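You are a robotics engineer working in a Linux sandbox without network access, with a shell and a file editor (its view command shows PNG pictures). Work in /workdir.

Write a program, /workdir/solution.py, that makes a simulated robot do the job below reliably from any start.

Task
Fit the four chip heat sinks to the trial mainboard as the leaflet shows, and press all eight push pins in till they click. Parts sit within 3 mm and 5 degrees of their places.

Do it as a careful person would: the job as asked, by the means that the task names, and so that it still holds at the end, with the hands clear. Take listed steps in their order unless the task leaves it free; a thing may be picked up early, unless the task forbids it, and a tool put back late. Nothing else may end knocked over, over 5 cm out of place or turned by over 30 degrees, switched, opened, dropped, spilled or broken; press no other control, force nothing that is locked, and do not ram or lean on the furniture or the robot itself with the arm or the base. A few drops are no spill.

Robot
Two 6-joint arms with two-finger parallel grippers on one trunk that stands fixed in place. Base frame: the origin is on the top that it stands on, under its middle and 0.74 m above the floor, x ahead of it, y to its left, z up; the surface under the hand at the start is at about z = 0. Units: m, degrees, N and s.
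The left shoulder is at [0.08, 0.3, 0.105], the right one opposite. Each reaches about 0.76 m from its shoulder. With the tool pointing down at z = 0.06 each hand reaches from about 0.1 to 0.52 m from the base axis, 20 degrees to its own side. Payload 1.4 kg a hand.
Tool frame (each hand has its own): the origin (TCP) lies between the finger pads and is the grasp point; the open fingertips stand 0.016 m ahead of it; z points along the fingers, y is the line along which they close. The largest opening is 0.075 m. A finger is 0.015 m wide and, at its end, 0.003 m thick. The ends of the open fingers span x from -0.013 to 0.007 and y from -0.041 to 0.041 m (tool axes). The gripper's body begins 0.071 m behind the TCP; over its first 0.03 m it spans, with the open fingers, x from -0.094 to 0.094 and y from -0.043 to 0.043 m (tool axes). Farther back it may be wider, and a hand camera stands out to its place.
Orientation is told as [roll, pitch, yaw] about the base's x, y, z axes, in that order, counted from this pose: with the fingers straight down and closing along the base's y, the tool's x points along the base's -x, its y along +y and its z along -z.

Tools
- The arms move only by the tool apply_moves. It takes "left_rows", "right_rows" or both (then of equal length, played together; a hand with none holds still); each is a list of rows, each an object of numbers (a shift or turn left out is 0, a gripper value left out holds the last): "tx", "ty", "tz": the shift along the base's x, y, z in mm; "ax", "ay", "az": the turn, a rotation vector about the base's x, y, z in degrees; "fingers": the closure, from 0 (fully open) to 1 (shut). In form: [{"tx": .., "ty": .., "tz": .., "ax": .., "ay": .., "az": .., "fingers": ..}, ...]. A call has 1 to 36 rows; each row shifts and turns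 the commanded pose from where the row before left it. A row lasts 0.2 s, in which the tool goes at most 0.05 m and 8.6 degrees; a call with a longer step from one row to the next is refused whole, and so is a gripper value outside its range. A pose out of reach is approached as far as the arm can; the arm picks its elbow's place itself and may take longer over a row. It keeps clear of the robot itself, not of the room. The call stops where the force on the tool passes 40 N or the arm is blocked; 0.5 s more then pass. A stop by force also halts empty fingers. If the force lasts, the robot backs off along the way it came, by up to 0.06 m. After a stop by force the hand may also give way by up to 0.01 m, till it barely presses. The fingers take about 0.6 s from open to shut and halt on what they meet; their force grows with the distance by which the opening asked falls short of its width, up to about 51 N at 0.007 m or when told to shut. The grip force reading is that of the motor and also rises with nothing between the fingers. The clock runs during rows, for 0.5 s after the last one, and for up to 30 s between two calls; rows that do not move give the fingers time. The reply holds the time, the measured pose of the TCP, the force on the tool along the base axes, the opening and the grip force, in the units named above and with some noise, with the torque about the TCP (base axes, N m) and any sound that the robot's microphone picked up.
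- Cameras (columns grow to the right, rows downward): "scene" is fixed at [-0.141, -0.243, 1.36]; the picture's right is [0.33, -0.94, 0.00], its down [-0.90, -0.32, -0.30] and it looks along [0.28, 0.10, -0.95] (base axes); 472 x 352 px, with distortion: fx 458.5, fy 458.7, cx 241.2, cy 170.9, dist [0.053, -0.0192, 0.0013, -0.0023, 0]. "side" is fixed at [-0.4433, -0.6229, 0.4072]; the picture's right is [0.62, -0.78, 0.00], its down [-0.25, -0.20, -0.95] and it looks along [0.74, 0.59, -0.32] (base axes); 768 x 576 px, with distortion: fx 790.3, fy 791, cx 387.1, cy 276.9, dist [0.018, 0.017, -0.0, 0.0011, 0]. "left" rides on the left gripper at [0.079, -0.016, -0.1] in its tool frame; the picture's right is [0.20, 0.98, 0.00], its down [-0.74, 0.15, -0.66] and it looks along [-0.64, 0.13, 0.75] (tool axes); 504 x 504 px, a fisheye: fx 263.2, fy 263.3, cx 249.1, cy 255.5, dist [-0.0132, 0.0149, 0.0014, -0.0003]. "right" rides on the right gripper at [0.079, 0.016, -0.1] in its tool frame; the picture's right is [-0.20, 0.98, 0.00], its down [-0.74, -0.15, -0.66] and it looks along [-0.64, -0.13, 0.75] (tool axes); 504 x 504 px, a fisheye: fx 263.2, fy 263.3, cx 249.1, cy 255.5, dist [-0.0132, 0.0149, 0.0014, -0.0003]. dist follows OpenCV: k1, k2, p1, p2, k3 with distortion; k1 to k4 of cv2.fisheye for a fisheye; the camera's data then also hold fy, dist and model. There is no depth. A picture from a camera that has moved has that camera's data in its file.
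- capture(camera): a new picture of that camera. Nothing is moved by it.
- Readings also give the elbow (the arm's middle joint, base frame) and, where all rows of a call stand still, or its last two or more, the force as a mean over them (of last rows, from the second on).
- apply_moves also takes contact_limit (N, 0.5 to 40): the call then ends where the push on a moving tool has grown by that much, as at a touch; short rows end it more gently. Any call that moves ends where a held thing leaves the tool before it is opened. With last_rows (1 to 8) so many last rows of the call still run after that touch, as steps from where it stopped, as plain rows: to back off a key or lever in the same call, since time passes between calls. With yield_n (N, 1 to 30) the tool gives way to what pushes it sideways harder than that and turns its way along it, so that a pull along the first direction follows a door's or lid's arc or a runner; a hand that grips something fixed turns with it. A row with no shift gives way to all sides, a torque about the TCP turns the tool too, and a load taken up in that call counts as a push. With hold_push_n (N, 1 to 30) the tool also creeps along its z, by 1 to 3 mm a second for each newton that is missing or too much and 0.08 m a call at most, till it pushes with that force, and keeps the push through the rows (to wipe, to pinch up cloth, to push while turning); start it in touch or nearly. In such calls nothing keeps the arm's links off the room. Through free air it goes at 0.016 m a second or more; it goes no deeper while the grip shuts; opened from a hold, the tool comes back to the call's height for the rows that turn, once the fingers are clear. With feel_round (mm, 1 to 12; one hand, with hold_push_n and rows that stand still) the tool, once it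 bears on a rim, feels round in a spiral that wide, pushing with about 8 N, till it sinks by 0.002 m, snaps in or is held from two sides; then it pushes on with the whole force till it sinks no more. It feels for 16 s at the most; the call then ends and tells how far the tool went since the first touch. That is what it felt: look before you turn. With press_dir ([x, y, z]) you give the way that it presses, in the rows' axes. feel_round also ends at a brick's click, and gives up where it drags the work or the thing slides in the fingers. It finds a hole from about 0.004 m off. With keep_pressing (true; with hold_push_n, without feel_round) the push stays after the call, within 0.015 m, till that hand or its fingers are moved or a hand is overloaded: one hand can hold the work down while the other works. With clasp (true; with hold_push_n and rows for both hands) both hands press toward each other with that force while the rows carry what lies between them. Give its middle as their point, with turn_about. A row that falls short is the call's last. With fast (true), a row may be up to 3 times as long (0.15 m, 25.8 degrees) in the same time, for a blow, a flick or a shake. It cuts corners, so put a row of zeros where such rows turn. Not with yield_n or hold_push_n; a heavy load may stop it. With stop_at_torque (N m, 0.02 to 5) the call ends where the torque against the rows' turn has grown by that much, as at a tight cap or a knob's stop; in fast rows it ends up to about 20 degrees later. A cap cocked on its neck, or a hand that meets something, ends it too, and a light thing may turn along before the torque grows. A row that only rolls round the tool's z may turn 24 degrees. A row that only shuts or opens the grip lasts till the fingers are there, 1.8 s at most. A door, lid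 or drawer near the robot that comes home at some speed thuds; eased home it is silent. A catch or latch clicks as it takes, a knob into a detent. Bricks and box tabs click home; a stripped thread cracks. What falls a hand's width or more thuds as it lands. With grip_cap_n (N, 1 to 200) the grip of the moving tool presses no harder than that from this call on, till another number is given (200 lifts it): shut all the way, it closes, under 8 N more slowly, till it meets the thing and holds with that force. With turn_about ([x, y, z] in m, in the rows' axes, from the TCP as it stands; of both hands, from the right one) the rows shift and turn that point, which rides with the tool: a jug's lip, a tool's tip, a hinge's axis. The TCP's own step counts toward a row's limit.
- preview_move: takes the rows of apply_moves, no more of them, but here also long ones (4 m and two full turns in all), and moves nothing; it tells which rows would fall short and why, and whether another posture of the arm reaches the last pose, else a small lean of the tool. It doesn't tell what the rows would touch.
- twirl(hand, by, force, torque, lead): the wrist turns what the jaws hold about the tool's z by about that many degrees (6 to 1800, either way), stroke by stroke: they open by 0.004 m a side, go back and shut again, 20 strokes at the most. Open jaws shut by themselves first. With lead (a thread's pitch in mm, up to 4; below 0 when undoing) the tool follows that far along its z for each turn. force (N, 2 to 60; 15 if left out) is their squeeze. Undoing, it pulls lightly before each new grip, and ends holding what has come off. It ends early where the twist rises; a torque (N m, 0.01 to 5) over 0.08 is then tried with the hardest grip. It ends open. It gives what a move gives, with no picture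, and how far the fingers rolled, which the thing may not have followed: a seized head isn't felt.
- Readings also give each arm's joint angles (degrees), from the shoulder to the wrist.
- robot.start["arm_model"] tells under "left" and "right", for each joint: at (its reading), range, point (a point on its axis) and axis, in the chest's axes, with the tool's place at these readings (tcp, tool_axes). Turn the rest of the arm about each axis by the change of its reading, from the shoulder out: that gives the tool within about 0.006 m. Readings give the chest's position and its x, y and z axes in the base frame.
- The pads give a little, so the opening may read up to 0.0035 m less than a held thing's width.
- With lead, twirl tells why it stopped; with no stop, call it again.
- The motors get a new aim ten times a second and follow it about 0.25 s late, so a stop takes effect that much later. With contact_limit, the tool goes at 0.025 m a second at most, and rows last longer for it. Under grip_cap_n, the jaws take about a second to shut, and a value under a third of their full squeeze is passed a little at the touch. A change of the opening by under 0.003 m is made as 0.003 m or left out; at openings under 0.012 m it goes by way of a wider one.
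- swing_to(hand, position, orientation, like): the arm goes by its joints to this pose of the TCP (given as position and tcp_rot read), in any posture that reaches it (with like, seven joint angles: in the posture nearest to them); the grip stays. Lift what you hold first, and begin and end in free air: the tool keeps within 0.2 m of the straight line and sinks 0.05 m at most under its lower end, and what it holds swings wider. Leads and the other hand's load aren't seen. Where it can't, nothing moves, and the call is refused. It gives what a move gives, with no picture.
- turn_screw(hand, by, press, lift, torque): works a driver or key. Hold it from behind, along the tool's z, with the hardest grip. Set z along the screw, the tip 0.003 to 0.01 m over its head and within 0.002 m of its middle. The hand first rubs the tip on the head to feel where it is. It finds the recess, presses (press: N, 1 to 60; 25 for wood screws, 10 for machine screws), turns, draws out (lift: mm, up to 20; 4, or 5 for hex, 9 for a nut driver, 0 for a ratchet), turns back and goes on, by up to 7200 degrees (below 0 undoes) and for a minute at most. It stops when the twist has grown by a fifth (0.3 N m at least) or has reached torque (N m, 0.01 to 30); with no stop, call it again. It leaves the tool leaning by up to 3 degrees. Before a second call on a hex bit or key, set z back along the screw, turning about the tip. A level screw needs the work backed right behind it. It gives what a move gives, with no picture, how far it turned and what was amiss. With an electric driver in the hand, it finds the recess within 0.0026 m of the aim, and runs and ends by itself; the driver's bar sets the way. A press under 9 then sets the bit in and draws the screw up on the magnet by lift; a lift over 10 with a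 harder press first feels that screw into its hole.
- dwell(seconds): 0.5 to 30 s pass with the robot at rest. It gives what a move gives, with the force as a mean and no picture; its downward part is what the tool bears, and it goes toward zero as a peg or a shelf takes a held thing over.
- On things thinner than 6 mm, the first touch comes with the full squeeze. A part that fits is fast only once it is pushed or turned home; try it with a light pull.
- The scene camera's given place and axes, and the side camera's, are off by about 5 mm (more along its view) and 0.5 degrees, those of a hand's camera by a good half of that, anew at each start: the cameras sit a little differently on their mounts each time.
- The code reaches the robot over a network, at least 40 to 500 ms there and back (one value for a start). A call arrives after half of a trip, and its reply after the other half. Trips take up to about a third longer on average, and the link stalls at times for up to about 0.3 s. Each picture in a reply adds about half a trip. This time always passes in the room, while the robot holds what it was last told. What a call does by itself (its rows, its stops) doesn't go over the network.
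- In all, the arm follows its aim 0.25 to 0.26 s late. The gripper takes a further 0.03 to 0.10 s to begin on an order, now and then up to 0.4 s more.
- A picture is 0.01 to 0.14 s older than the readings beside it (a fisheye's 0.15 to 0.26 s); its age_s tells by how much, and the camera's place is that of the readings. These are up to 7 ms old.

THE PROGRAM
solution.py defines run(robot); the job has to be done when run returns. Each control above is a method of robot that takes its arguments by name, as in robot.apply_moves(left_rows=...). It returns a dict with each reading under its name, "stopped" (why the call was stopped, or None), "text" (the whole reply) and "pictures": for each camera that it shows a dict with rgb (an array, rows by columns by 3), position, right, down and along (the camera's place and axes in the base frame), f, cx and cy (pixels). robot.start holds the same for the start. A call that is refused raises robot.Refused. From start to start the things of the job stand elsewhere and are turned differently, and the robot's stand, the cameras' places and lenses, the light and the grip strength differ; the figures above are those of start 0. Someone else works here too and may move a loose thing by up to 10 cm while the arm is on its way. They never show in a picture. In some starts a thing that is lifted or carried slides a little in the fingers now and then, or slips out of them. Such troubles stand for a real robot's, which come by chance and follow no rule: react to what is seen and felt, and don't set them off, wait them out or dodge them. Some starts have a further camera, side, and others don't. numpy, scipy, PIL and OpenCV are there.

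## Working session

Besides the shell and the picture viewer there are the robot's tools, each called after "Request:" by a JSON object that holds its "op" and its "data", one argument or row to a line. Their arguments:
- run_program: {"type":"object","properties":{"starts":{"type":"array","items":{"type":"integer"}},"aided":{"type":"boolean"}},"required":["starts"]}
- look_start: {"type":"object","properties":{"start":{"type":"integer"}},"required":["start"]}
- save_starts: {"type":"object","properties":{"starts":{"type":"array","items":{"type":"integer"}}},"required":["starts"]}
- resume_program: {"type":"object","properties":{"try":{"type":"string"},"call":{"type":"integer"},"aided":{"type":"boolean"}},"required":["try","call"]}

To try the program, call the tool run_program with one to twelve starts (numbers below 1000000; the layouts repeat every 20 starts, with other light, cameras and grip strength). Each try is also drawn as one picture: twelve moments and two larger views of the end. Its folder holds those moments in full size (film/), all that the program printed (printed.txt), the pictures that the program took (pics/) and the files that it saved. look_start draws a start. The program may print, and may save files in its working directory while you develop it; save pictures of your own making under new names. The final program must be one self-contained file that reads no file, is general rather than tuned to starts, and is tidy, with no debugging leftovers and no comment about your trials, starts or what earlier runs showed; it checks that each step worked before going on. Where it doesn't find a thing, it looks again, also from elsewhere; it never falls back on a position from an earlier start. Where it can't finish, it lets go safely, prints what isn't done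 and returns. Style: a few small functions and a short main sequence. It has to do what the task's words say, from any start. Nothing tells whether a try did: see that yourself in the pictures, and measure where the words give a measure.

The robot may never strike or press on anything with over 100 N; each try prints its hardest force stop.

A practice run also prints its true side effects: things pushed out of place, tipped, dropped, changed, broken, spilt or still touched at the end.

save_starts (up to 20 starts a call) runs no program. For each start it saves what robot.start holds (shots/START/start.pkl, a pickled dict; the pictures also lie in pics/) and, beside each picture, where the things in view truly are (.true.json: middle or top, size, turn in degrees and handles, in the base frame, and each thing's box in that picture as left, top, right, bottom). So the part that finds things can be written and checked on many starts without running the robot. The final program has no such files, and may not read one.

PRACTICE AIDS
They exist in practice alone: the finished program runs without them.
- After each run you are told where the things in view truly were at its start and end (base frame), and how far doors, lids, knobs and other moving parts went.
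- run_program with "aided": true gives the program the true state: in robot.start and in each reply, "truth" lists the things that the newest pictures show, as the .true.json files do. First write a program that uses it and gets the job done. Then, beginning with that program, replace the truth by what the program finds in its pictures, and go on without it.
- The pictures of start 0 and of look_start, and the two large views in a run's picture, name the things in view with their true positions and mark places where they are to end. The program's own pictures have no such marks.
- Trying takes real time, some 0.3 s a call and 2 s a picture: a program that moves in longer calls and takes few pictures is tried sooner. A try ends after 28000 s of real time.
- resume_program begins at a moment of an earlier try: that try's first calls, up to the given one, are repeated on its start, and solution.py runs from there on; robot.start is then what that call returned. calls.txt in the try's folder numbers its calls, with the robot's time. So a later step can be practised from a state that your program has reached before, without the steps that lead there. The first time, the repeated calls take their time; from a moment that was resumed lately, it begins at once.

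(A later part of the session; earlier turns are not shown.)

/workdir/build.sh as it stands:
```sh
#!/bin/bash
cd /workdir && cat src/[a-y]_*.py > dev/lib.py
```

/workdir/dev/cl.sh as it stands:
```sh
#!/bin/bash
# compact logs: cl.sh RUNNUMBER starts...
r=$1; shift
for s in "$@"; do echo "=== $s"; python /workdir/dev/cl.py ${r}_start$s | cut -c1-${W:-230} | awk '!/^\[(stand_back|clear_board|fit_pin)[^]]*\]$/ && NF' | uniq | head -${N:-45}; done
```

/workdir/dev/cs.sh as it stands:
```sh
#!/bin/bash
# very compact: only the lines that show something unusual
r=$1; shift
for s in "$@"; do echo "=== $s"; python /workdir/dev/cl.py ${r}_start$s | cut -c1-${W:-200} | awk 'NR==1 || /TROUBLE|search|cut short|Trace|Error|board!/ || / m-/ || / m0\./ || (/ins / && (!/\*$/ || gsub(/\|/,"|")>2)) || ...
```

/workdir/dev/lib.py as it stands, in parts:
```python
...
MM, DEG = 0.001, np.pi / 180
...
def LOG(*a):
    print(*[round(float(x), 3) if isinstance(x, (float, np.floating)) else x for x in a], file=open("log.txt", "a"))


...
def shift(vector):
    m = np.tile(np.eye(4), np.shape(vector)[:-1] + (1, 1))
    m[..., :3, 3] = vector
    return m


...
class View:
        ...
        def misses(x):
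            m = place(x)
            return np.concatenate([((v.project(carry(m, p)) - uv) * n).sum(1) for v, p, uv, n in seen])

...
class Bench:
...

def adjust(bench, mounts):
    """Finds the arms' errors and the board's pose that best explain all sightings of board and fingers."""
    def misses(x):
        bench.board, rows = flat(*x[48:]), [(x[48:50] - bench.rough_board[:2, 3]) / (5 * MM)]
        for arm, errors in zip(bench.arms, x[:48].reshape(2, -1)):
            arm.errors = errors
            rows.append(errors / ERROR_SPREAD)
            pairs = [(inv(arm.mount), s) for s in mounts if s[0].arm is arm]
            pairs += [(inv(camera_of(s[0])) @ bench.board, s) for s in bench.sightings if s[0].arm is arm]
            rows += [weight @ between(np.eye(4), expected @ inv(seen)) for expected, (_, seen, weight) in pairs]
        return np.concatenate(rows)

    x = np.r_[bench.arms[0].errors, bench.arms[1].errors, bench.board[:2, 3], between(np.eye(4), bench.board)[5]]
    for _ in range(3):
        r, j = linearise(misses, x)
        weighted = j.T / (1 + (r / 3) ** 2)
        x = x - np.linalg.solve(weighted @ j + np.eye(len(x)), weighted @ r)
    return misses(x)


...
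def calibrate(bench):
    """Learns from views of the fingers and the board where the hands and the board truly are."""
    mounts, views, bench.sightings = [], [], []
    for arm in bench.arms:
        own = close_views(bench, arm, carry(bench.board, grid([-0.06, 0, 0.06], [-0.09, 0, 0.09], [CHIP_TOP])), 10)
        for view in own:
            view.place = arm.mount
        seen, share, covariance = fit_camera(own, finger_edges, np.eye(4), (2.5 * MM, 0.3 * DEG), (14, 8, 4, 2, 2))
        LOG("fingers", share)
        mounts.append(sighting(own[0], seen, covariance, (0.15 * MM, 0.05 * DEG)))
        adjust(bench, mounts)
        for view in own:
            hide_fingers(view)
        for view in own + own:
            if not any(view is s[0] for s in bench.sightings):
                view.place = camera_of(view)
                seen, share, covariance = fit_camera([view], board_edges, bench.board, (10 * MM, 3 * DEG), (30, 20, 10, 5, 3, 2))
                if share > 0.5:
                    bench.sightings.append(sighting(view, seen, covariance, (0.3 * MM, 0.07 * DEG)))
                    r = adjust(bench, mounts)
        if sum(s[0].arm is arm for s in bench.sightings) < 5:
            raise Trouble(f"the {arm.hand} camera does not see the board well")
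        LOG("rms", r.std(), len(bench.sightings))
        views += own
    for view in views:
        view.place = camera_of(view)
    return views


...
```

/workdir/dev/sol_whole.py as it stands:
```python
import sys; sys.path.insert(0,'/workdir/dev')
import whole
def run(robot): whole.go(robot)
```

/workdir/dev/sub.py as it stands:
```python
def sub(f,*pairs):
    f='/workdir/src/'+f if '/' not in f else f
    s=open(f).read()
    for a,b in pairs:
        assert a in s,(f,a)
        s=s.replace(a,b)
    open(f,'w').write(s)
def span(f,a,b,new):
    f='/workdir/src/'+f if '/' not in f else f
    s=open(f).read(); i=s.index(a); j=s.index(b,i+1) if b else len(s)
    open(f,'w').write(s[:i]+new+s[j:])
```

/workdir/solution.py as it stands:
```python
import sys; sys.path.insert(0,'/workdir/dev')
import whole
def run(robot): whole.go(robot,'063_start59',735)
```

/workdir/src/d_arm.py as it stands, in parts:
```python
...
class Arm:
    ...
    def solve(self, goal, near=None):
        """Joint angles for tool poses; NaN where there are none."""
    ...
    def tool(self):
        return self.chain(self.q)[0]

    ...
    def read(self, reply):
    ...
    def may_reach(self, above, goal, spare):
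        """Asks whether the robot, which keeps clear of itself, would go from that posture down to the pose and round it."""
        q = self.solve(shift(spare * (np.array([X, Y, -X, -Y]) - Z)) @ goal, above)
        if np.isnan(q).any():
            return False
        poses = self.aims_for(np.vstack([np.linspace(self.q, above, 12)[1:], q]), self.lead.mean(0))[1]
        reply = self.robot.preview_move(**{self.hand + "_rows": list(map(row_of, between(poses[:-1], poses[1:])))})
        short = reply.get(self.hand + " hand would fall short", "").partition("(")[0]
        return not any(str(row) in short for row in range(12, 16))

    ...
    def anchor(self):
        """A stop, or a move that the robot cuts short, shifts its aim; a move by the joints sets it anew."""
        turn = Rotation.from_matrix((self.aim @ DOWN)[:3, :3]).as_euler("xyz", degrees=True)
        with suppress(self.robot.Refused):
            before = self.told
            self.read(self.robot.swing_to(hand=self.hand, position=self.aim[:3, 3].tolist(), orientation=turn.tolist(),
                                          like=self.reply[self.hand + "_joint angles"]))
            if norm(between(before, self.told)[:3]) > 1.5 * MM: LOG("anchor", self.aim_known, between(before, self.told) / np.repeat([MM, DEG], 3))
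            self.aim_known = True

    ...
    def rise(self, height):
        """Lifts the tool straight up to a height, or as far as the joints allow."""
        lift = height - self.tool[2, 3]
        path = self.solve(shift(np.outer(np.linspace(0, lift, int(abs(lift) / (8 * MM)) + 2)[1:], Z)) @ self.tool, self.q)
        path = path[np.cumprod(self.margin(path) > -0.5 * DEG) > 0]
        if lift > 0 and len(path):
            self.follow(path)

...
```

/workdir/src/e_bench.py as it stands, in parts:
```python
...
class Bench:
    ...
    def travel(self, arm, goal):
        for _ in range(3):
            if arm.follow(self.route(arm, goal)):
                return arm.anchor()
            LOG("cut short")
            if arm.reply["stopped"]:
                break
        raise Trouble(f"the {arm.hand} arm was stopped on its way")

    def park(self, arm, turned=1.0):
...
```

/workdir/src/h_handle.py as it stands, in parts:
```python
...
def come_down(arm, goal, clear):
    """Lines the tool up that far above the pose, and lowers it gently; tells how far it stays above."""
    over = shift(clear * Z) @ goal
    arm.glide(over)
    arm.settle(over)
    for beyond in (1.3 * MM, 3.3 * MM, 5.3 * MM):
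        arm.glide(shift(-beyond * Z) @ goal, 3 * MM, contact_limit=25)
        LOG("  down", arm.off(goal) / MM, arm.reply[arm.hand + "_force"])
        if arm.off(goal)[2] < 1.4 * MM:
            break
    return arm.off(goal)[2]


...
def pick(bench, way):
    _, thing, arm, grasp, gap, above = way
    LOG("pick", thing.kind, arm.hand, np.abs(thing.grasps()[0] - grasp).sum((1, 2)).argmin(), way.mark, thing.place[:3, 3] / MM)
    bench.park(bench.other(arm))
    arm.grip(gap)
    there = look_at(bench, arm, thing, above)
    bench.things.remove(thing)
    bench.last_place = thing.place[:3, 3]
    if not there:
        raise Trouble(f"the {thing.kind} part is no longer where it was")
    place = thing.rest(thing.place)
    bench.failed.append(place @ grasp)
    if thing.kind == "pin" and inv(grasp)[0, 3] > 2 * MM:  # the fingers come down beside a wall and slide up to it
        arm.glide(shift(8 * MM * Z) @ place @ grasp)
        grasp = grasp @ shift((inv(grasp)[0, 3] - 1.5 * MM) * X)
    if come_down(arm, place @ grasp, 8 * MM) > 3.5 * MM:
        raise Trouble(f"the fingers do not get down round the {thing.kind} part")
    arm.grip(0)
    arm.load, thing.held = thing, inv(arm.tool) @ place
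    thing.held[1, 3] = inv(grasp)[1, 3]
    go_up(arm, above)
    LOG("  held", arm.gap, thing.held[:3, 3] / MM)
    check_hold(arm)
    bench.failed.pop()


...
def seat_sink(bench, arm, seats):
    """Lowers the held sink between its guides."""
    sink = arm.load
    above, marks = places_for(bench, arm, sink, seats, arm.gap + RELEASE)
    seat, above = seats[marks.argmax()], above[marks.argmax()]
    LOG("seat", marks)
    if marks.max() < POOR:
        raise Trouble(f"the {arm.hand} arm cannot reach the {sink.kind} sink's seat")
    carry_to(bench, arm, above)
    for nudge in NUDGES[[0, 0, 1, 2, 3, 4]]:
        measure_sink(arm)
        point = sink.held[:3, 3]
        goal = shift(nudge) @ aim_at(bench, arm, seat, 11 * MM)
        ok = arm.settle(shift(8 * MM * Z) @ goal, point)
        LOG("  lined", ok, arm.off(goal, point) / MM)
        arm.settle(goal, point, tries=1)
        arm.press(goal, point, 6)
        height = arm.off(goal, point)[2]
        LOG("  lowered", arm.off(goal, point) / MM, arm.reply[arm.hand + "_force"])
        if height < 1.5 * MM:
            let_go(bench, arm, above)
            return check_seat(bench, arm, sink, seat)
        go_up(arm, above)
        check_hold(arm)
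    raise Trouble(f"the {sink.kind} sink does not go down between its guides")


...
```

Request:
{"op": "resume_program", "data": {
  "try": "063_start59",
  "call": 735,
  "aided": true
}}

```text
start 59: the program ran to its end; ended at 1664 s after 174 calls; force stops 0; side effects: none; picture: runs/064_start59/film.png
truly, at the start (base frame, m): chip heat sink middle [0.399, 0.158, 0.013], turned -64.0 degrees; chip heat sink middle [0.346, 0.283, 0.009], turned -132.0 degrees; chip heat sink middle [0.151, 0.088, 0.012], turned -22.0 degrees; chip heat sink middle [0.248, 0.183, 0.008], turned 12.0 degrees; push pin middle [0.476, -0.222, 0.004], turned 179.0 degrees; push pin middle [0.396, 0.377, 0.004], turned -86.0 degrees; push pin middle [0.435, -0.323, 0.004], turned -46.0 degrees; push pin middle [0.157, -0.213, 0.004], turned -12.0 degrees; push pin middle [0.218, -0.209, 0.004], turned -50.0 degrees; push pin middle [0.308, -0.417, 0.004], turned -67.0 degrees; push pin middle [0.306, -0.175, 0.011], turned -179.0 degrees; push pin middle [0.432, -0.232, 0.004], turned -31.0 degrees; carton middle [0.48, 0.475, 0.045], turned 0.0 degrees; carton middle [0.48, -0.555, 0.045], turned 0.0 degrees; trial mainboard leaflet middle [0.624, -0.04, 0.133], turned -90.0 degrees; carton middle [0.48, 0.705, 0.045], turned 0.0 degrees
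truly, at the end (base frame, m): chip heat sink middle [0.4, 0.008, 0.026], turned -90.0 degrees; chip heat sink middle [0.402, -0.11, 0.022], turned 90.0 degrees; chip heat sink middle [0.318, 0.014, 0.025], turned 90.0 degrees; chip heat sink middle [0.32, -0.104, 0.021], turned -90.0 degrees; push pin middle [0.391, 0.046, 0.021], turned -172.0 degrees; push pin middle [0.32, -0.146, 0.021], turned -135.0 degrees; push pin middle [0.32, -0.062, 0.021], turned 107.0 degrees; push pin middle [0.406, -0.077, 0.021], turned -175.0 degrees; push pin middle [0.316, 0.045, 0.021], turned 75.0 degrees; push pin middle [0.398, -0.143, 0.021], turned -106.0 degrees; push pin middle [0.409, -0.03, 0.021], turned 173.0 degrees; push pin middle [0.32, -0.017, 0.021], turned 170.0 degrees; carton middle [0.48, -0.555, 0.045], turned 0.0 degrees; carton middle [0.48, 0.475, 0.045], turned 0.0 degrees; carton middle [0.48, 0.705, 0.045], turned 0.0 degrees; fin pack middle [0.285, 0.925, 0.01], turned -90.0 degrees
0 troubles; All four sinks are seated and all eight pins have clicked.
```

```bash
cd /workdir && dev/cl.sh 064 59; cp dev/sol_whole.py solution.py
```

```text
=== 59
 pick pin r #142 m2.0 @378,-398,6 s0.88/0.57 d-1.9,0.3,1.1 h8:-1.8,14.0 SET m3.3 @205,-0
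 pick pin l #354 m3.3 @205,-0,5 s0.91/0.67 h8:-1.5,11.6 sw85 ih1.00 P30°(0.1,10.8)
  ins m3.5 @-40,-12 e93 |6.2 4.4 1.9/14N 1.2/16N -1.8/21N -6.7/24N ih1.00(-0.5,-0.7,5°) P35°(-0.4,10.1)
  ins m3.3 @-40,-12 e95 |7.7 4.3 2.4/14N -2.4/16N*
 pick pin l #716 m0.4 @387,372,6 s1.00/0.90 h30:1.2,11.8 SET m3.3 @205,-0
 pick pin r #354 m3.3 @203,-0,5 s0.97/0.35 h8:-2.1,11.7 sw85 ih1.00 P29°(-1.0,11.3)
  ins m3.7 @-40,-96 e116 |5.8 4.2 -0.6*
```

Request:
{"op": "run_program", "data": {
  "starts": [63,64,65,68],
  "aided": true
}}

```text
start 63: the program ran to its end; ended at 1719 s after 1034 calls; force stops 0; side effects: none; picture: runs/065_start63/film.png
truly, at the start (base frame, m): chip heat sink middle [0.152, -0.056, 0.013], turned 92.0 degrees; chip heat sink middle [0.329, 0.072, 0.009], turned 19.0 degrees; chip heat sink middle [0.31, 0.209, 0.012], turned -163.0 degrees; chip heat sink middle [0.172, 0.107, 0.008], turned 49.0 degrees; push pin middle [0.145, -0.315, 0.004], turned -17.0 degrees; push pin middle [0.341, -0.267, 0.004], turned 100.0 degrees; push pin middle [0.439, -0.276, 0.004], turned 4.0 degrees; push pin middle [0.343, -0.11, 0.015], turned -36.0 degrees; push pin middle [0.359, -0.325, 0.004], turned -175.0 degrees; push pin middle [0.132, -0.198, 0.004], turned -152.0 degrees; push pin middle [0.165, -0.409, 0.004], turned -67.0 degrees; push pin middle [0.16, -0.242, 0.004], turned -105.0 degrees; carton middle [0.43, 0.425, 0.045], turned 0.0 degrees; trial mainboard leaflet middle [0.576, -0.072, 0.133], turned -92.0 degrees; carton middle [0.43, -0.605, 0.045], turned 0.0 degrees; carton middle [0.43, 0.655, 0.045], turned 0.0 degrees
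truly, at the end (base frame, m): chip heat sink middle [0.35, -0.042, 0.026], turned 90.0 degrees; chip heat sink middle [0.352, -0.16, 0.022], turned 90.0 degrees; chip heat sink middle [0.268, -0.036, 0.025], turned -90.0 degrees; chip heat sink middle [0.27, -0.154, 0.021], turned 90.0 degrees; push pin middle [0.27, -0.112, 0.021], turned 111.0 degrees; push pin middle [0.348, -0.193, 0.021], turned -134.0 degrees; push pin middle [0.359, -0.08, 0.021], turned -104.0 degrees; push pin middle [0.27, -0.067, 0.021], turned -75.0 degrees; push pin middle [0.341, -0.004, 0.021], turned -173.0 degrees; push pin middle [0.266, -0.005, 0.021], turned -75.0 degrees; push pin middle [0.356, -0.127, 0.021], turned 75.0 degrees; push pin middle [0.27, -0.196, 0.021], turned 75.0 degrees; carton middle [0.43, 0.655, 0.045], turned 0.0 degrees; carton middle [0.43, -0.605, 0.045], turned 0.0 degrees; fin pack middle [0.235, 0.875, 0.01], turned -90.0 degrees; carton middle [0.43, 0.425, 0.045], turned 0.0 degrees
4 troubles; All four sinks are seated and all eight pins have clicked.

start 64: the program ran to its end; ended at 1681 s after 847 calls; force stops 0; side effects: none; picture: runs/065_start64/film.png
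truly, at the start (base frame, m): chip heat sink middle [0.288, 0.386, 0.013], turned 11.0 degrees; chip heat sink middle [0.459, 0.434, 0.009], turned 40.0 degrees; chip heat sink middle [0.121, 0.43, 0.012], turned 137.0 degrees; chip heat sink middle [0.145, 0.236, 0.008], turned -101.0 degrees; push pin middle [0.299, -0.193, 0.005], turned -110.0 degrees; push pin middle [0.359, -0.085, 0.004], turned -16.0 degrees; push pin middle [0.118, -0.095, 0.004], turned -105.0 degrees; push pin middle [0.292, 0.012, 0.01], turned -97.0 degrees; push pin middle [0.432, 0.038, 0.004], turned -136.0 degrees; push pin middle [0.129, 0.103, 0.004], turned -31.0 degrees; push pin middle [0.099, 0.019, 0.004], turned -144.0 degrees; push pin middle [0.145, 0.033, 0.004], turned 53.0 degrees; carton middle [0.43, -0.355, 0.045], turned 0.0 degrees; trial mainboard leaflet middle [0.563, 0.06, 0.133], turned -91.0 degrees; carton middle [0.43, 0.675, 0.045], turned 0.0 degrees; carton middle [0.557, -0.45, 0.51], turned -90.0 degrees
truly, at the end (base frame, m): chip heat sink middle [0.35, 0.208, 0.026], turned -90.0 degrees; chip heat sink middle [0.352, 0.09, 0.022], turned -90.0 degrees; chip heat sink middle [0.268, 0.214, 0.025], turned -90.0 degrees; chip heat sink middle [0.27, 0.096, 0.021], turned -90.0 degrees; push pin middle [0.27, 0.138, 0.021], turned -104.0 degrees; push pin middle [0.27, 0.183, 0.021], turned -158.0 degrees; push pin middle [0.348, 0.057, 0.021], turned -107.0 degrees; push pin middle [0.341, 0.246, 0.021], turned 45.0 degrees; push pin middle [0.27, 0.054, 0.021], turned -7.0 degrees; push pin middle [0.356, 0.123, 0.021], turned -60.0 degrees; push pin middle [0.266, 0.245, 0.021], turned -136.0 degrees; push pin middle [0.359, 0.17, 0.021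], turned -157.0 degrees; carton middle [0.43, 0.675, 0.045], turned 0.0 degrees; carton middle [0.43, -0.355, 0.045], turned 0.0 degrees
0 troubles; All four sinks are seated and all eight pins have clicked.

start 65: the program ran to its end; ended at 1440 s after 862 calls; force stops 0; side effects: none; picture: runs/065_start65/film.png
truly, at the start (base frame, m): chip heat sink middle [0.463, 0.314, 0.013], turned -93.0 degrees; chip heat sink middle [0.143, 0.298, 0.009], turned -86.0 degrees; chip heat sink middle [0.171, 0.19, 0.012], turned 5.0 degrees; chip heat sink middle [0.336, 0.291, 0.008], turned 175.0 degrees; push pin middle [0.192, 0.072, 0.004], turned -168.0 degrees; push pin middle [0.257, -0.114, 0.004], turned -158.0 degrees; push pin middle [0.491, -0.099, 0.004], turned -17.0 degrees; push pin middle [0.431, -0.159, 0.004], turned -86.0 degrees; push pin middle [0.46, 0.185, 0.011], turned 92.0 degrees; push pin middle [0.269, -0.178, 0.004], turned -64.0 degrees; push pin middle [0.138, -0.109, 0.004], turned 6.0 degrees; push pin middle [0.482, 0.012, 0.004], turned 98.0 degrees; carton middle [0.48, -0.405, 0.045], turned 0.0 degrees; trial mainboard leaflet middle [0.625, 0.194, 0.133], turned -91.0 degrees; carton middle [0.48, 0.625, 0.045], turned 0.0 degrees
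truly, at the end (base frame, m): chip heat sink middle [0.4, 0.158, 0.026], turned 90.0 degrees; chip heat sink middle [0.402, 0.04, 0.022], turned -90.0 degrees; chip heat sink middle [0.318, 0.164, 0.025], turned 90.0 degrees; chip heat sink middle [0.32, 0.046, 0.021], turned 90.0 degrees; push pin middle [0.409, 0.12, 0.021], turned -157.0 degrees; push pin middle [0.32, 0.133, 0.021], turned -105.0 degrees; push pin middle [0.32, 0.004, 0.021], turned 44.0 degrees; push pin middle [0.32, 0.088, 0.021], turned 80.0 degrees; push pin middle [0.406, 0.073, 0.021], turned 73.0 degrees; push pin middle [0.316, 0.195, 0.021], turned -121.0 degrees; push pin middle [0.391, 0.196, 0.021], turned -173.0 degrees; push pin middle [0.398, 0.007, 0.021], turned -44.0 degrees; carton middle [0.48, 0.625, 0.045], turned 0.0 degrees; carton middle [0.48, -0.405, 0.045], turned 0.0 degrees
0 troubles; All four sinks are seated and all eight pins have clicked.

start 68: the program ran to its end; ended at 1827 s after 829 calls; force stops 0; side effects: none; picture: runs/065_start68/film.png
truly, at the start (base frame, m): chip heat sink middle [0.165, 0.216, 0.013], turned 109.0 degrees; chip heat sink middle [0.481, 0.31, 0.009], turned -52.0 degrees; chip heat sink middle [0.397, 0.141, 0.012], turned -156.0 degrees; chip heat sink middle [0.343, 0.242, 0.008], turned -135.0 degrees; push pin middle [0.372, 0.044, 0.015], turned 147.0 degrees; push pin middle [0.474, -0.251, 0.004], turned 48.0 degrees; push pin middle [0.227, -0.219, 0.004], turned -21.0 degrees; push pin middle [0.174, -0.391, 0.004], turned 23.0 degrees; push pin middle [0.505, -0.072, 0.004], turned -19.0 degrees; push pin middle [0.198, -0.099, 0.004], turned -105.0 degrees; push pin middle [0.484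, -0.205, 0.004], turned 9.0 degrees; push pin middle [0.452, -0.374, 0.004], turned -47.0 degrees; carton middle [0.48, 0.475, 0.045], turned 0.0 degrees; carton middle [0.48, -0.555, 0.045], turned 0.0 degrees; trial mainboard leaflet middle [0.631, -0.038, 0.133], turned -89.0 degrees; carton middle [0.48, 0.705, 0.045], turned 0.0 degrees
truly, at the end (base frame, m): chip heat sink middle [0.4, 0.008, 0.026], turned 90.0 degrees; chip heat sink middle [0.402, -0.11, 0.022], turned -90.0 degrees; chip heat sink middle [0.318, 0.014, 0.025], turned -90.0 degrees; chip heat sink middle [0.32, -0.104, 0.021], turned 90.0 degrees; push pin middle [0.32, -0.017, 0.021], turned 106.0 degrees; push pin middle [0.32, -0.062, 0.021], turned 105.0 degrees; push pin middle [0.409, -0.03, 0.021], turned -158.0 degrees; push pin middle [0.398, -0.143, 0.021], turned 127.0 degrees; push pin middle [0.32, -0.146, 0.021], turned -91.0 degrees; push pin middle [0.391, 0.046, 0.021], turned -166.0 degrees; push pin middle [0.316, 0.045, 0.021], turned -121.0 degrees; push pin middle [0.406, -0.077, 0.021], turned 83.0 degrees; carton middle [0.48, -0.555, 0.045], turned 0.0 degrees; carton middle [0.48, 0.475, 0.045], turned 0.0 degrees; carton middle [0.48, 0.705, 0.045], turned 0.0 degrees; fin pack middle [0.285, 0.925, 0.01], turned -90.0 degrees
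0 troubles; All four sinks are seated and all eight pins have clicked.
```

```bash
cd /workdir; dev/cs.sh 065 63 64 65 68; python - <<'E'
import pickle,glob,json
print(open(glob.glob('/workdir/runs/065_start63/*.txt')[0]).name)
E
ls runs/065_start63 | tr '\n' ' '; du -sh runs; df -h . | tail -1
```

```text
=== 63
 rms0.54/10 rms0.63/20 rack0.44 Fpi:0.94 Fpi:0.93 Fpi:0.91 Fpi:0.91 Fpi:0.89 Fpi:0.87 Fpi:0.87 Fpi:0.97 Fbl:0.48 Fgo:0.52 Fbl:0.68 Fsi:0.52
TROUBLE the pin part is no longer where it was
search ['pin'] [ 0.34 -0.1 0.02] A4
 pick gold r #192 m3.1 @327,74,0 s0.91/0.72 d-0.6,-1.0,-3.6 h39:-0.2,17.7 seat m2.6 ih0.73(-0.9,-0.3,-1°) |L2.8 ih0.71(-0.0,0.0,-0°) |L2.6 ih0.73(0.5,-0.6,1°) |L-0.8 ok0.90(0.3,0.1,0.6,0°)
 pick silver r #192 m3.5 @170,108,1 s0.86/0.64 h33:1.1,19.7 seat m3.7 ih0.69(-0.2,0.3,-0°) |L3.6 ih0.59(-0.2,0.1,-0°) |L-0.3 ok0.74(-0.1,0.0,0.8,0°)
cut short
TROUBLE the right arm was stopped on its way
search ['pin'] [0.17 0.07 0.01] Fpi:0.92
cut short
TROUBLE the right arm was stopped on its way
cut short
TROUBLE the right arm was stopped on its way
picks: 20 sinks: 4 inserts: 8
=== 64
 rms0.74/10 rms0.72/20 rack0.52 Fpi:0.91 Fpi:0.90 Fpi:0.89 Fpi:0.87 Fpi:0.85 Fpi:0.84 Fpi:0.79
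 pick pin l #406 m0.9 @278,2,6 s1.00/0.76 d0.6,1.6,2.0 d-0.1,0.8,1.7 h8:-3.6,14.2 SET m3.6 @205,-35
 pick blue l #186 m2.0 @113,428,-3 s0.87/0.67 d0.1,-0.5,-2.5 h35:0.5,17.8 seat m-1.8 ih0.80(0.7,-0.2,1°) |L-0.0 ok0.59(0.6,-0.1,0.5,1°)bbbbbbbbbbbbbbbbb
  ins m2.6 @49,20 e123 board!0.42 |8.1 4.4 -0.6/13N*
  ins m3.3 @-44,95 e125 |8.6 7.9/12N |8.8 8.0/14N |6.5 2.7 1.6 -2.8/14N*
picks: 16 sinks: 4 inserts: 8
=== 65
 rms0.59/10 rms0.60/20 A5 rack0.52 Fpi:0.92 Fpi:0.91 Fpi:0.91 Fpi:0.90 Fpi:0.90 Fpi:0.88 Fpi:0.74 Fpi:0.84 Fbl:0.74 Fgo:0.72 Fbl:0.70 Fsi:0.45
 pick silver l #192 m3.5 @339,291,1 s0.79/0.53 h33:0.8,19.9 seat m3.7 ih0.66(-0.9,-0.3,-0°) |L2.5 ih0.64(0.6,-0.7,-0°) |L-1.1 ok0.75(-0.6,-0.3,0.9,0°)
picks: 16 sinks: 4 inserts: 8
=== 68
 rms0.47/10 rms0.57/20 rack0.65 Fpi:0.95 Fpi:0.93 Fpi:0.93 Fpi:0.92 Fpi:0.90 Fpi:0.90 Fpi:0.79 Fpi:0.73 Fbl:0.45 Fgo:0.72 Fbl:0.69 Fsi:0.45
 pick gold l #42 m2.5 @482,315,-1 s0.83/0.72 h39:4.0,21.5 seat m3.3 ih0.91(-0.3,-0.7,-0°) |L2.2 ih0.86(0.1,-0.1,0°) |L-1.9 ok0.69(0.4,-0.3,0.4,0°)
picks: 17 sinks: 4 inserts: 8
/workdir/runs/065_start63/log.txt
calls.txt ck_1031.gz ck_171.gz ck_176.gz ck_211.gz ck_232.gz ck_259.gz ck_304.gz ck_333.gz ck_373.gz ck_424.gz ck_482.gz ck_539.gz ck_558.gz ck_586.gz ck_633.gz ck_684.gz ck_696.gz ck_699.gz ck_798.gz ck_893.gz ck_926.gz ck_929.gz film film.png log.txt pics printed.txt rec.pkl solution.py tap.txt 4.2G	runs
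/dev/vda        252G  5.8G   76G   8% /
```

View /workdir/runs/065_start63/film.png

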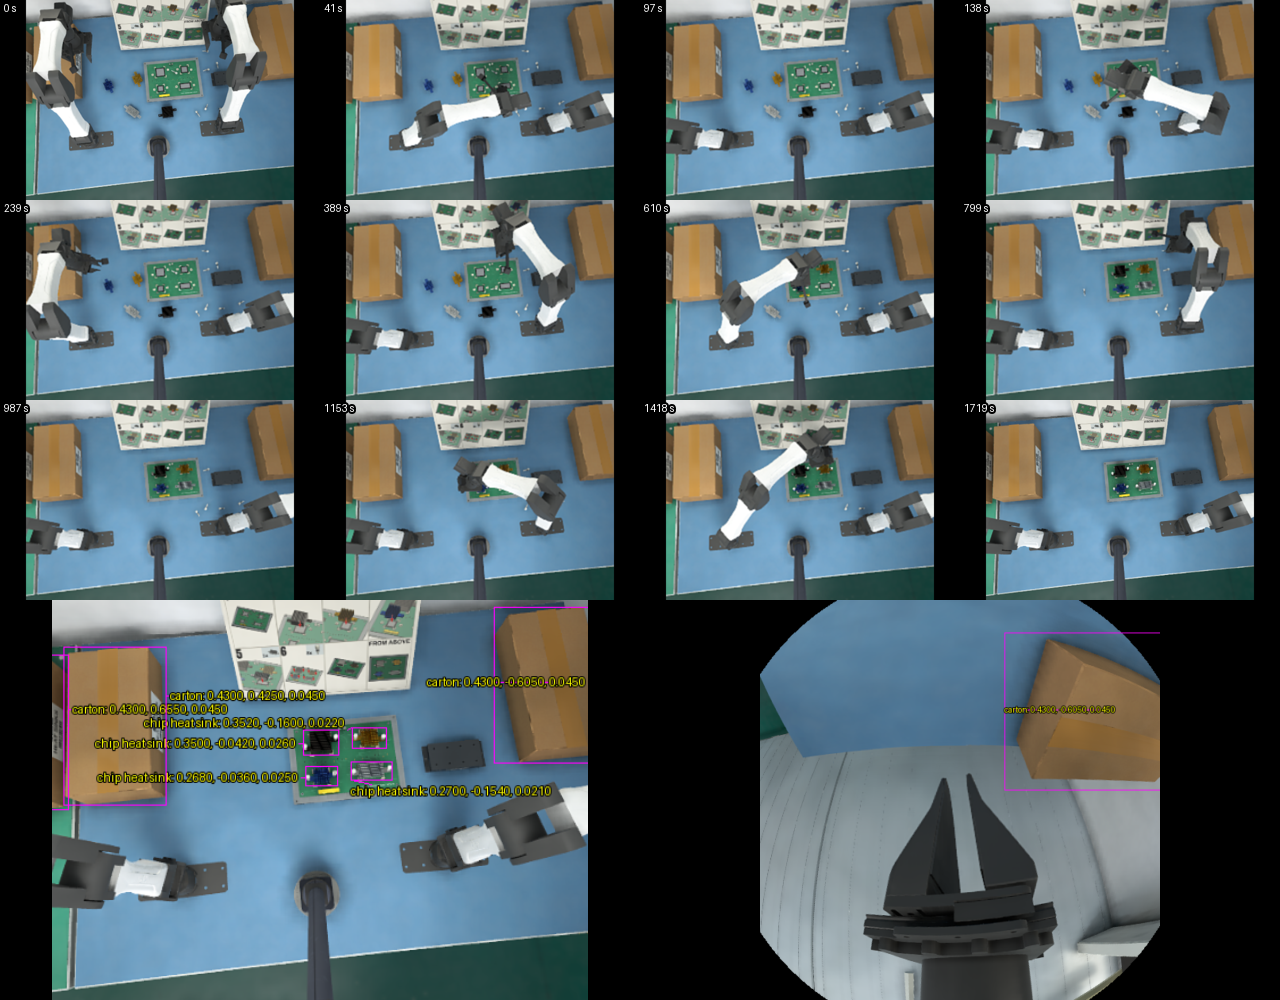

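```bash
cd /workdir && grep -n "stopped\|blocked\|out of reach" runs/065_start63/tap.txt | cut -c1-420 | head; grep -n -B6 -A4 "cut short" runs/065_start63/log.txt | cut -c1-150 | head -60
```

```text
556:556 apply_moves {'right_rows': 29} None [0.1344, -0.1715, 0.0586] [2.2, 2.1, 2.5] 0.0086 57.6 ["right hand out of reach, approached as far as the arm can: row 6 (row 6: the arm would meet the robot's body; short by 0.005 m and 7.0 degrees)"]
557:557 apply_moves {'right_rows': 20} None [0.1344, -0.1715, 0.0586] [0.9, 2.2, 2.3] 0.0086 57.7 ["right hand out of reach, approached as far as the arm can: row 1 (row 1: the arm would meet the robot's body; short by 0.021 m and 8.0 degrees)"]
558:558 apply_moves {'right_rows': 20} None [0.1343, -0.1715, 0.0586] [1.7, 1.2, 1.8] 0.0086 58.2 ["right hand out of reach, approached as far as the arm can: row 1 (row 1: the arm would meet the robot's body; short by 0.015 m and 8.0 degrees)"]
694:694 apply_moves {'right_rows': 19} None [0.1605, -0.2832, 0.0522] [2.9, 1.3, 1.3] 0.0203 0.0 ["right hand out of reach, approached as far as the arm can: row 16 (row 16: the arm would meet the robot's body; short by 0.017 m and 4.0 degrees)"]
695:695 apply_moves {'right_rows': 7} None [0.1604, -0.2832, 0.0522] [2.1, 1.9, 0.5] 0.0203 0.0 ["right hand out of reach, approached as far as the arm can: row 1 (row 1: the arm would meet the robot's body; short by 0.009 m and 2.0 degrees)"]
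696:696 apply_moves {'right_rows': 7} None [0.1604, -0.2832, 0.0522] [1.7, 1.3, 0.5] 0.0203 0.1 ["right hand out of reach, approached as far as the arm can: row 1 (row 1: the arm would meet the robot's body; short by 0.01 m and 2.0 degrees)"]
924:924 apply_moves {'right_rows': 15} None [0.1447, -0.3274, 0.0466] [-0.1, -1.1, 0.0] 0.0207 0.1 ["right hand out of reach, approached as far as the arm can: row 12 (row 12: the arm would meet the robot's body; short by 0.007 m and 1.0 degrees)"]
925:925 apply_moves {'right_rows': 7} None [0.1446, -0.3273, 0.0466] [0.4, -3.5, 0.9] 0.0207 0.0 ["right hand out of reach, approached as far as the arm can: row 1 (row 1: the arm would meet the robot's body; short by 0.009 m and 1.0 degrees)"]
926:926 apply_moves {'right_rows': 7} None [0.1446, -0.3273, 0.0466] [-0.1, -1.6, 0.2] 0.0207 0.1 ["right hand out of reach, approached as far as the arm can: row 1 (row 1: the arm would meet the robot's body; short by 0.009 m and 1.0 degrees)"]
156-pick pin right 312 2.698 [ 139.59 -191.14    5.43]
157-anchor True [-1.7  -0.8  -0.6  -0.18  0.14  0.12]
158-  spot 1.0 0.916 [-0.03 -0.28 -0.3  -0.15  0.29 -0.01]
159-  down [-0.31  0.3   1.41] [0.1, -0.6, 7.2]
160-  down [-0.11  0.29  1.22] [0.2, -0.1, 8.1]
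161-  held 0.009 [-2.17  0.   12.46]
162:cut short
163:cut short
164:cut short
165-TROUBLE the right arm was stopped on its way
166-== stand_back call 558 cpu 124
167-set down 3.521 [170.    70.    12.68]
168-anchor False [ 1.2   3.2   2.1   0.15 -0.69  0.23]
--
208-  press [-3.42 -2.58 -1.69] [1.5, 1.5, 14.8] 1 [-0.51  0.5  -0.07]
209-== fit_pin call 684 cpu 137
210-  barred 2.585
211-  barred 2.533
212-  barred 2.404
213-pick pin right 312 2.298 [ 144.23 -303.7     5.12]
214:cut short
215:cut short
216:cut short
217-TROUBLE the right arm was stopped on its way
218-== stand_back call 696 cpu 140
219-== clear_board call 699 cpu 140
220-== fit_sink black call 699 cpu 140
--
297-  barred 2.416
298-  barred 2.41
299-  barred 2.274
300-  barred 2.265
301-  barred 2.161
302-pick pin right 20 2.062 [ 144.23 -303.7     5.12]
303:cut short
304:cut short
305:cut short
306-TROUBLE the right arm was stopped on its way
307-== stand_back call 926 cpu 154
308-anchor False [-1.   -2.9   0.6  -0.2   0.44 -0.16]
309-== clear_board call 929 cpu 154
```

```bash
cd /workdir && sed -n '690,693p;921,923p' runs/065_start63/tap.txt | cut -c1-600; sed -n '540,542p;553,555p' runs/065_start63/tap.txt | cut -c1-500; grep -n -A8 "pick pin right .*144\.2" runs/065_start63/log.txt | tail -12 | cut -c1-150
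```

```text
690 preview_move {'right_rows': 15} None None None None None ["right hand would fall short: row 12, 14, 15 (row 12: the arm would meet the robot's body; short by 0.033 m and 0.0 degrees; no clear posture reaches the last pose from here; it does with the tool turned by [-12.0, 8.0, 3.0] degrees about the base axes)"]
691 preview_move {'right_rows': 15} None None None None None ["right hand would fall short: row 12 (row 12: the arm would meet the robot's body; short by 0.03 m and 0.0 degrees; no clear posture reaches the last pose from here; it does with the tool turned by [-12.0, 8.0, 3.0] degrees about the base axes)"]
692 preview_move {'right_rows': 15} None None None None None ["right hand would fall short: row 10, 11 (row 10: the arm would meet the robot's body; short by 0.008 m and 2.0 degrees; no clear posture reaches the last pose from here; it does with the tool turned by [-10.0, 11.0, -3.0] degrees about the base axes)"]
693 apply_moves {'right_rows': 2, 'grip_cap_n': 200} None [0.343, -0.1989, 0.0736] [-0.3, -0.7, -1.0] 0.0203 0.0 []
921 preview_move {'right_rows': 15} None None None None None ["right hand would fall short: row 11, 12 (row 11: the arm would meet the robot's body; short by 0.03 m and 4.0 degrees; no clear posture reaches the last pose from here; it does with the tool turned by [11.0, 10.0, 2.0] degrees about the base axes)"]
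922 preview_move {'right_rows': 15} None None None None None ["right hand would fall short: row 11 (row 11: the arm would meet the robot's body; short by 0.018 m and 3.0 degrees; no clear posture reaches the last pose from here; it does with the tool turned by [1.0, 13.0, 7.0] degrees about the base axes)"]
923 apply_moves {'right_rows': 2, 'grip_cap_n': 200} None [0.1329, -0.5844, 0.2044] [0.0, 0.4, 0.0] 0.0207 0.0 []
540 apply_moves {'left_rows': 27} None [0.1398, 0.5922, 0.2026] [0.3, -0.5, -1.5] 0.0133 0.0 []
541 swing_to {'hand': 'left', 'position': [0.13720272948658327, 0.5898133231784212, 0.205566173365758], 'orientation': [-0.19315202028777484, -21.06972102531733, 78.4073480469135], 'like': [-74.7, -0.4, 0.0, 87.1, 72.7, 90.8, 2.9]} None [0.133, -0.5852, 0.204] [0.2, 0.5, -0.3] 0.0597 0.0 []
542 apply_moves {'right_rows': 2, 'grip_cap_n': 200} None [0.1329, -0.5853, 0.2043] [0.1, -0.8, 1.1] 0.0199 0.1 []
553 apply_moves {'right_rows': 4, 'contact_limit': 25} None [0.1395, -0.1899, 0.0167] [0.2, -0.1, 8.1] 0.0199 0.0 []
554 apply_moves {'right_rows': 2, 'grip_cap_n': 200} None [0.1394, -0.1897, 0.0167] [1.0, -0.3, 8.5] 0.0086 57.8 []
555 apply_moves {'right_rows': 6} None [0.1411, -0.1891, 0.0468] [-0.1, -0.1, -2.0] 0.0086 58.3 []
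309-== clear_board call 929 cpu 154
310-== fit_sink black call 929 cpu 155
--
333:pick pin right 346 0.991 [ 144.23 -303.7     5.12]
334-  spot 1.0 0.804 [-0.61  0.89 -0.24 -1.29 -0.01  0.58]
335-  down [ 0.32 -0.22  2.25] [4.1, 0.5, 6.9]
336-  down [ 0.48 -0.38  2.04] [2.8, 2.6, 10.7]
337-  down [ 0.25 -0.41  1.88] [1.8, 2.1, 11.0]
338-  held 0.008 [-2.25  0.   15.25]
339-set down 3.334 [170.   70.    5.2]
340-  down [-0.39 -1.29 -0.35] [-0.1, -1.4, 1.9]
341-pick pin right 354 3.334 [169.48  68.     5.15]
```

```bash
cd /workdir && python - <<'E'
import sys; sys.path.insert(0,'dev')
from sub import *
sub('d_arm.py',('range(12, 16)','range(11, 16)'))
sub('e_bench.py',('''            if arm.reply["stopped"]:
                break
''','''            if arm.reply["stopped"]:
                break
            arm.rise(arm.tool[2, 3] + 0.04)
'''))
sub('h_handle.py',('''    if come_down(arm, place @ grasp, 8 * MM) > 3.5 * MM:''','''    if come_down(arm, shift((thing.kind != "pin") * MM * Z) @ place @ grasp, 8 * MM) > 3.5 * MM:'''))
E
cat > dev/final.py <<'E'
"""Builds the self-contained program from src: the same code without its log lines."""
import re,glob,ast,sys
s=''.join(open(f).read() for f in sorted(glob.glob('/workdir/src/[a-y]_*.py')))
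s=re.sub(r'def LOG\(.*?\n.*?\n\n\n','',s,1)
s=re.sub(r'(?m)^ *(if [^\n]*: )?LOG\([^\n]*\n','',s)
s=s.replace('            before = self.told\n','').replace('ok = arm.settle','arm.settle').replace('r = adjust(bench, mounts)','adjust(bench, mounts)')
s=s.replace('''        x = x - np.linalg.solve(weighted @ j + np.eye(len(x)), weighted @ r)
    return misses(x)''','''        x = x - np.linalg.solve(weighted @ j + np.eye(len(x)), weighted @ r)
    misses(x)''')
s=re.sub(r'\n+(# -{20,})',r'\n\n\n\1',s); s=s.rstrip('\n')+'\n'
assert 'LOG' not in s and 'open(' not in s.replace('.open(','')
ast.parse(s); open(sys.argv[1],'w').write(s); print(s.count('\n'),'lines')
E
./build.sh; python dev/final.py /tmp/final.py; python -m pyflakes /tmp/final.py 2>&1 | head; grep -n "share, covariance = fit_camera(own" /tmp/final.py
```

```text
1745 lines
python3.13: No module named pyflakes
985:        seen, share, covariance = fit_camera(own, finger_edges, np.eye(4), (2.5 * MM, 0.3 * DEG), (14, 8, 4, 2, 2))/workdir/dev/final.py:4: DeprecationWarning: 'count' is passed as positional argument
  s=re.sub(r'def LOG\(.*?\n.*?\n\n\n','',s,1)
```

```bash
cd /workdir && for f in runs/0[4-6]*_start*/tap.txt; do n=$(grep -c "left the tool" $f); t=$(grep -c thud $f); if [ $n -gt 0 -o $t -gt 0 ]; then echo "$f left:$n thud:$t"; grep "left the tool\|thud" $f | cut -c1-60 | tr '\n' ';'; echo; fi; done; ls -d runs/0[4-6]*_start* | wc -l; grep -c "does not hold" runs/0[4-6]*_start*/log.txt | grep -v ":0"; grep -h "no longer\|does not hold" runs/0[4-6]*_start*/log.txt | sort | uniq -c
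```

```text
runs/055_start46/tap.txt left:1 thud:0
967 apply_moves {'left_rows': 27} stopped in row 10 (left ha;
runs/063_start60/tap.txt left:1 thud:1
510 apply_moves {'left_rows': 31} stopped in row 1 (left han;
53
runs/063_start59/log.txt:1
runs/063_start60/log.txt:2
      1 TROUBLE the black part is no longer where it was
      2 TROUBLE the blue part is no longer where it was
      1 TROUBLE the gold part is no longer where it was
      2 TROUBLE the left hand does not hold the pin part
     13 TROUBLE the pin part is no longer where it was
      1 TROUBLE the right hand does not hold the pin part
```

```bash
cd /workdir && sed -i "s/,'',s,1)/,'',s,count=1)/" dev/final.py && python dev/final.py solution.py
```

```text
1745 lines
```

Request:
{"op": "run_program", "data": {
  "starts": [66,67]
}}

```text
start 66: the program ran to its end; ended at 1713 s after 926 calls; force stops 1, the hardest at 40 N; side effects: none; picture: runs/066_start66/film.png
truly, at the start (base frame, m): chip heat sink middle [0.123, 0.435, 0.013], turned 131.0 degrees; chip heat sink middle [0.353, 0.571, 0.009], turned -85.0 degrees; chip heat sink middle [0.277, 0.459, 0.012], turned 117.0 degrees; chip heat sink middle [0.185, 0.226, 0.008], turned -111.0 degrees; push pin middle [0.117, -0.025, 0.004], turned 28.0 degrees; push pin middle [0.179, 0.001, 0.004], turned 158.0 degrees; push pin middle [0.563, 0.073, 0.004], turned -10.0 degrees; push pin middle [0.244, 0.176, 0.004], turned -23.0 degrees; push pin middle [0.439, -0.09, 0.004], turned 158.0 degrees; push pin middle [0.357, 0.075, 0.005], turned 41.0 degrees; push pin middle [0.252, 0.04, 0.004], turned 26.0 degrees; push pin middle [0.381, 0.013, 0.004], turned 80.0 degrees; carton middle [0.48, -0.255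, 0.045], turned 0.0 degrees; trial mainboard leaflet middle [0.587, 0.364, 0.133], turned -80.0 degrees; carton middle [0.607, -0.35, 0.51], turned -90.0 degrees
truly, at the end (base frame, m): chip heat sink middle [0.4, 0.308, 0.026], turned 90.0 degrees; chip heat sink middle [0.402, 0.19, 0.022], turned -90.0 degrees; chip heat sink middle [0.318, 0.314, 0.025], turned 90.0 degrees; chip heat sink middle [0.32, 0.196, 0.021], turned 90.0 degrees; push pin middle [0.32, 0.283, 0.021], turned 172.0 degrees; push pin middle [0.409, 0.27, 0.021], turned 172.0 degrees; push pin middle [0.406, 0.223, 0.021], turned -121.0 degrees; push pin middle [0.316, 0.345, 0.024], turned 37.0 degrees; push pin middle [0.398, 0.157, 0.021], turned -136.0 degrees; push pin middle [0.32, 0.238, 0.021], turned 15.0 degrees; push pin middle [0.391, 0.346, 0.021], turned 103.0 degrees; push pin middle [0.32, 0.154, 0.021], turned -158.0 degrees; carton middle [0.48, 0.775, 0.045], turned 0.0 degrees
Trouble: the left arm was stopped on its way
Trouble: the pin part is no longer where it was
All four sinks are seated and all eight pins have clicked.

start 67: the program ran to its end; ended at 1693 s after 865 calls; force stops 0; side effects: none; picture: runs/066_start67/film.png
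truly, at the start (base frame, m): chip heat sink middle [0.372, 0.296, 0.013], turned 70.0 degrees; chip heat sink middle [0.273, 0.45, 0.009], turned 172.0 degrees; chip heat sink middle [0.17, 0.261, 0.012], turned 58.0 degrees; chip heat sink middle [0.292, 0.318, 0.008], turned 79.0 degrees; push pin middle [0.403, 0.094, 0.011], turned 161.0 degrees; push pin middle [0.171, 0.152, 0.004], turned 125.0 degrees; push pin middle [0.149, -0.248, 0.004], turned -107.0 degrees; push pin middle [0.324, -0.044, 0.007], turned -114.0 degrees; push pin middle [0.361, -0.285, 0.004], turned -43.0 degrees; push pin middle [0.147, -0.076, 0.004], turned -88.0 degrees; push pin middle [0.387, -0.143, 0.004], turned -127.0 degrees; push pin middle [0.114, -0.146, 0.004], turned -133.0 degrees; carton middle [0.43, -0.405, 0.045], turned 0.0 degrees; trial mainboard leaflet middle [0.55, 0.062, 0.133], turned -87.0 degrees; carton middle [0.43, 0.625, 0.045], turned 0.0 degrees
truly, at the end (base frame, m): chip heat sink middle [0.35, 0.158, 0.026], turned 90.0 degrees; chip heat sink middle [0.352, 0.04, 0.022], turned 90.0 degrees; chip heat sink middle [0.268, 0.164, 0.025], turned 90.0 degrees; chip heat sink middle [0.27, 0.046, 0.021], turned 90.0 degrees; push pin middle [0.348, 0.007, 0.021], turned -68.0 degrees; push pin middle [0.359, 0.12, 0.021], turned 172.0 degrees; push pin middle [0.27, 0.088, 0.021], turned -106.0 degrees; push pin middle [0.341, 0.196, 0.021], turned -173.0 degrees; push pin middle [0.356, 0.073, 0.021], turned 171.0 degrees; push pin middle [0.266, 0.195, 0.021], turned -105.0 degrees; push pin middle [0.27, 0.004, 0.021], turned -127.0 degrees; push pin middle [0.27, 0.133, 0.021], turned 173.0 degrees; carton middle [0.43, 0.625, 0.045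], turned 0.0 degrees; carton middle [0.43, -0.405, 0.045], turned 0.0 degrees; carton middle [0.43, 0.855, 0.045], turned 0.0 degrees
Trouble: the pin part is no longer where it was
All four sinks are seated and all eight pins have clicked.
```

```bash
cd /workdir; ls runs/066_start66; head -c 600 runs/066_start66/calls.txt; grep -n -i "stop\|snap\|click" runs/066_start66/calls.txt | cut -c1-260 | head -20; ls runs/066_start66/pics | tail -50 | tr '\n' ' '
```

```text
calls.txt
film
film.png
pics
printed.txt
solution.py
1 2.9 s apply_moves
2 3.7 s swing_to
3 6.6 s apply_moves
4 7.4 s swing_to
5 7.5 s capture
6 10.7 s apply_moves
7 11.5 s swing_to
8 14.4 s apply_moves
9 15.2 s swing_to
10 15.3 s capture
11 17.2 s apply_moves
12 20.9 s apply_moves
13 21.7 s swing_to
14 21.8 s capture
15 23.3 s apply_moves
16 27.0 s apply_moves
17 27.8 s swing_to
18 27.9 s capture
19 29.4 s apply_moves
20 33.1 s apply_moves
21 34.0 s swing_to
22 34.1 s capture
23 35.6 s apply_moves
24 39.3 s apply_moves
25 40.1 s swing_to
26 40.2 s capture
27 41.7 s apply_moves
28 46.2 s apply_moves
29 47.1 s swing_to
30 47.2 s capture
31 48.7 s585_left.json 585_left.png 611_left.json 611_left.png 630_left.json 630_left.png 656_left.json 656_left.png 661_left.json 661_left.png 678_left.json 678_left.png 707_left.json 707_left.png 736_left.json 736_left.png 740_left.json 740_left.png 759_right.json 759_right.png 787_right.json 787_right.png 791_right.json 791_right.png 817_left.json 817_left.png 844_left.json 844_left.png 848_left.json 848_left.png 879_left.json 879_left.png 888_left.json 888_left.png 896_right.json 896_right.png 904_left.json 904_left.png 908_left.json 908_left.png 912_left.json 912_left.png 921_left.json 921_left.png 945_left.json 945_left.png 970_left.json 970_left.png 974_left.json 974_left.png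 
```

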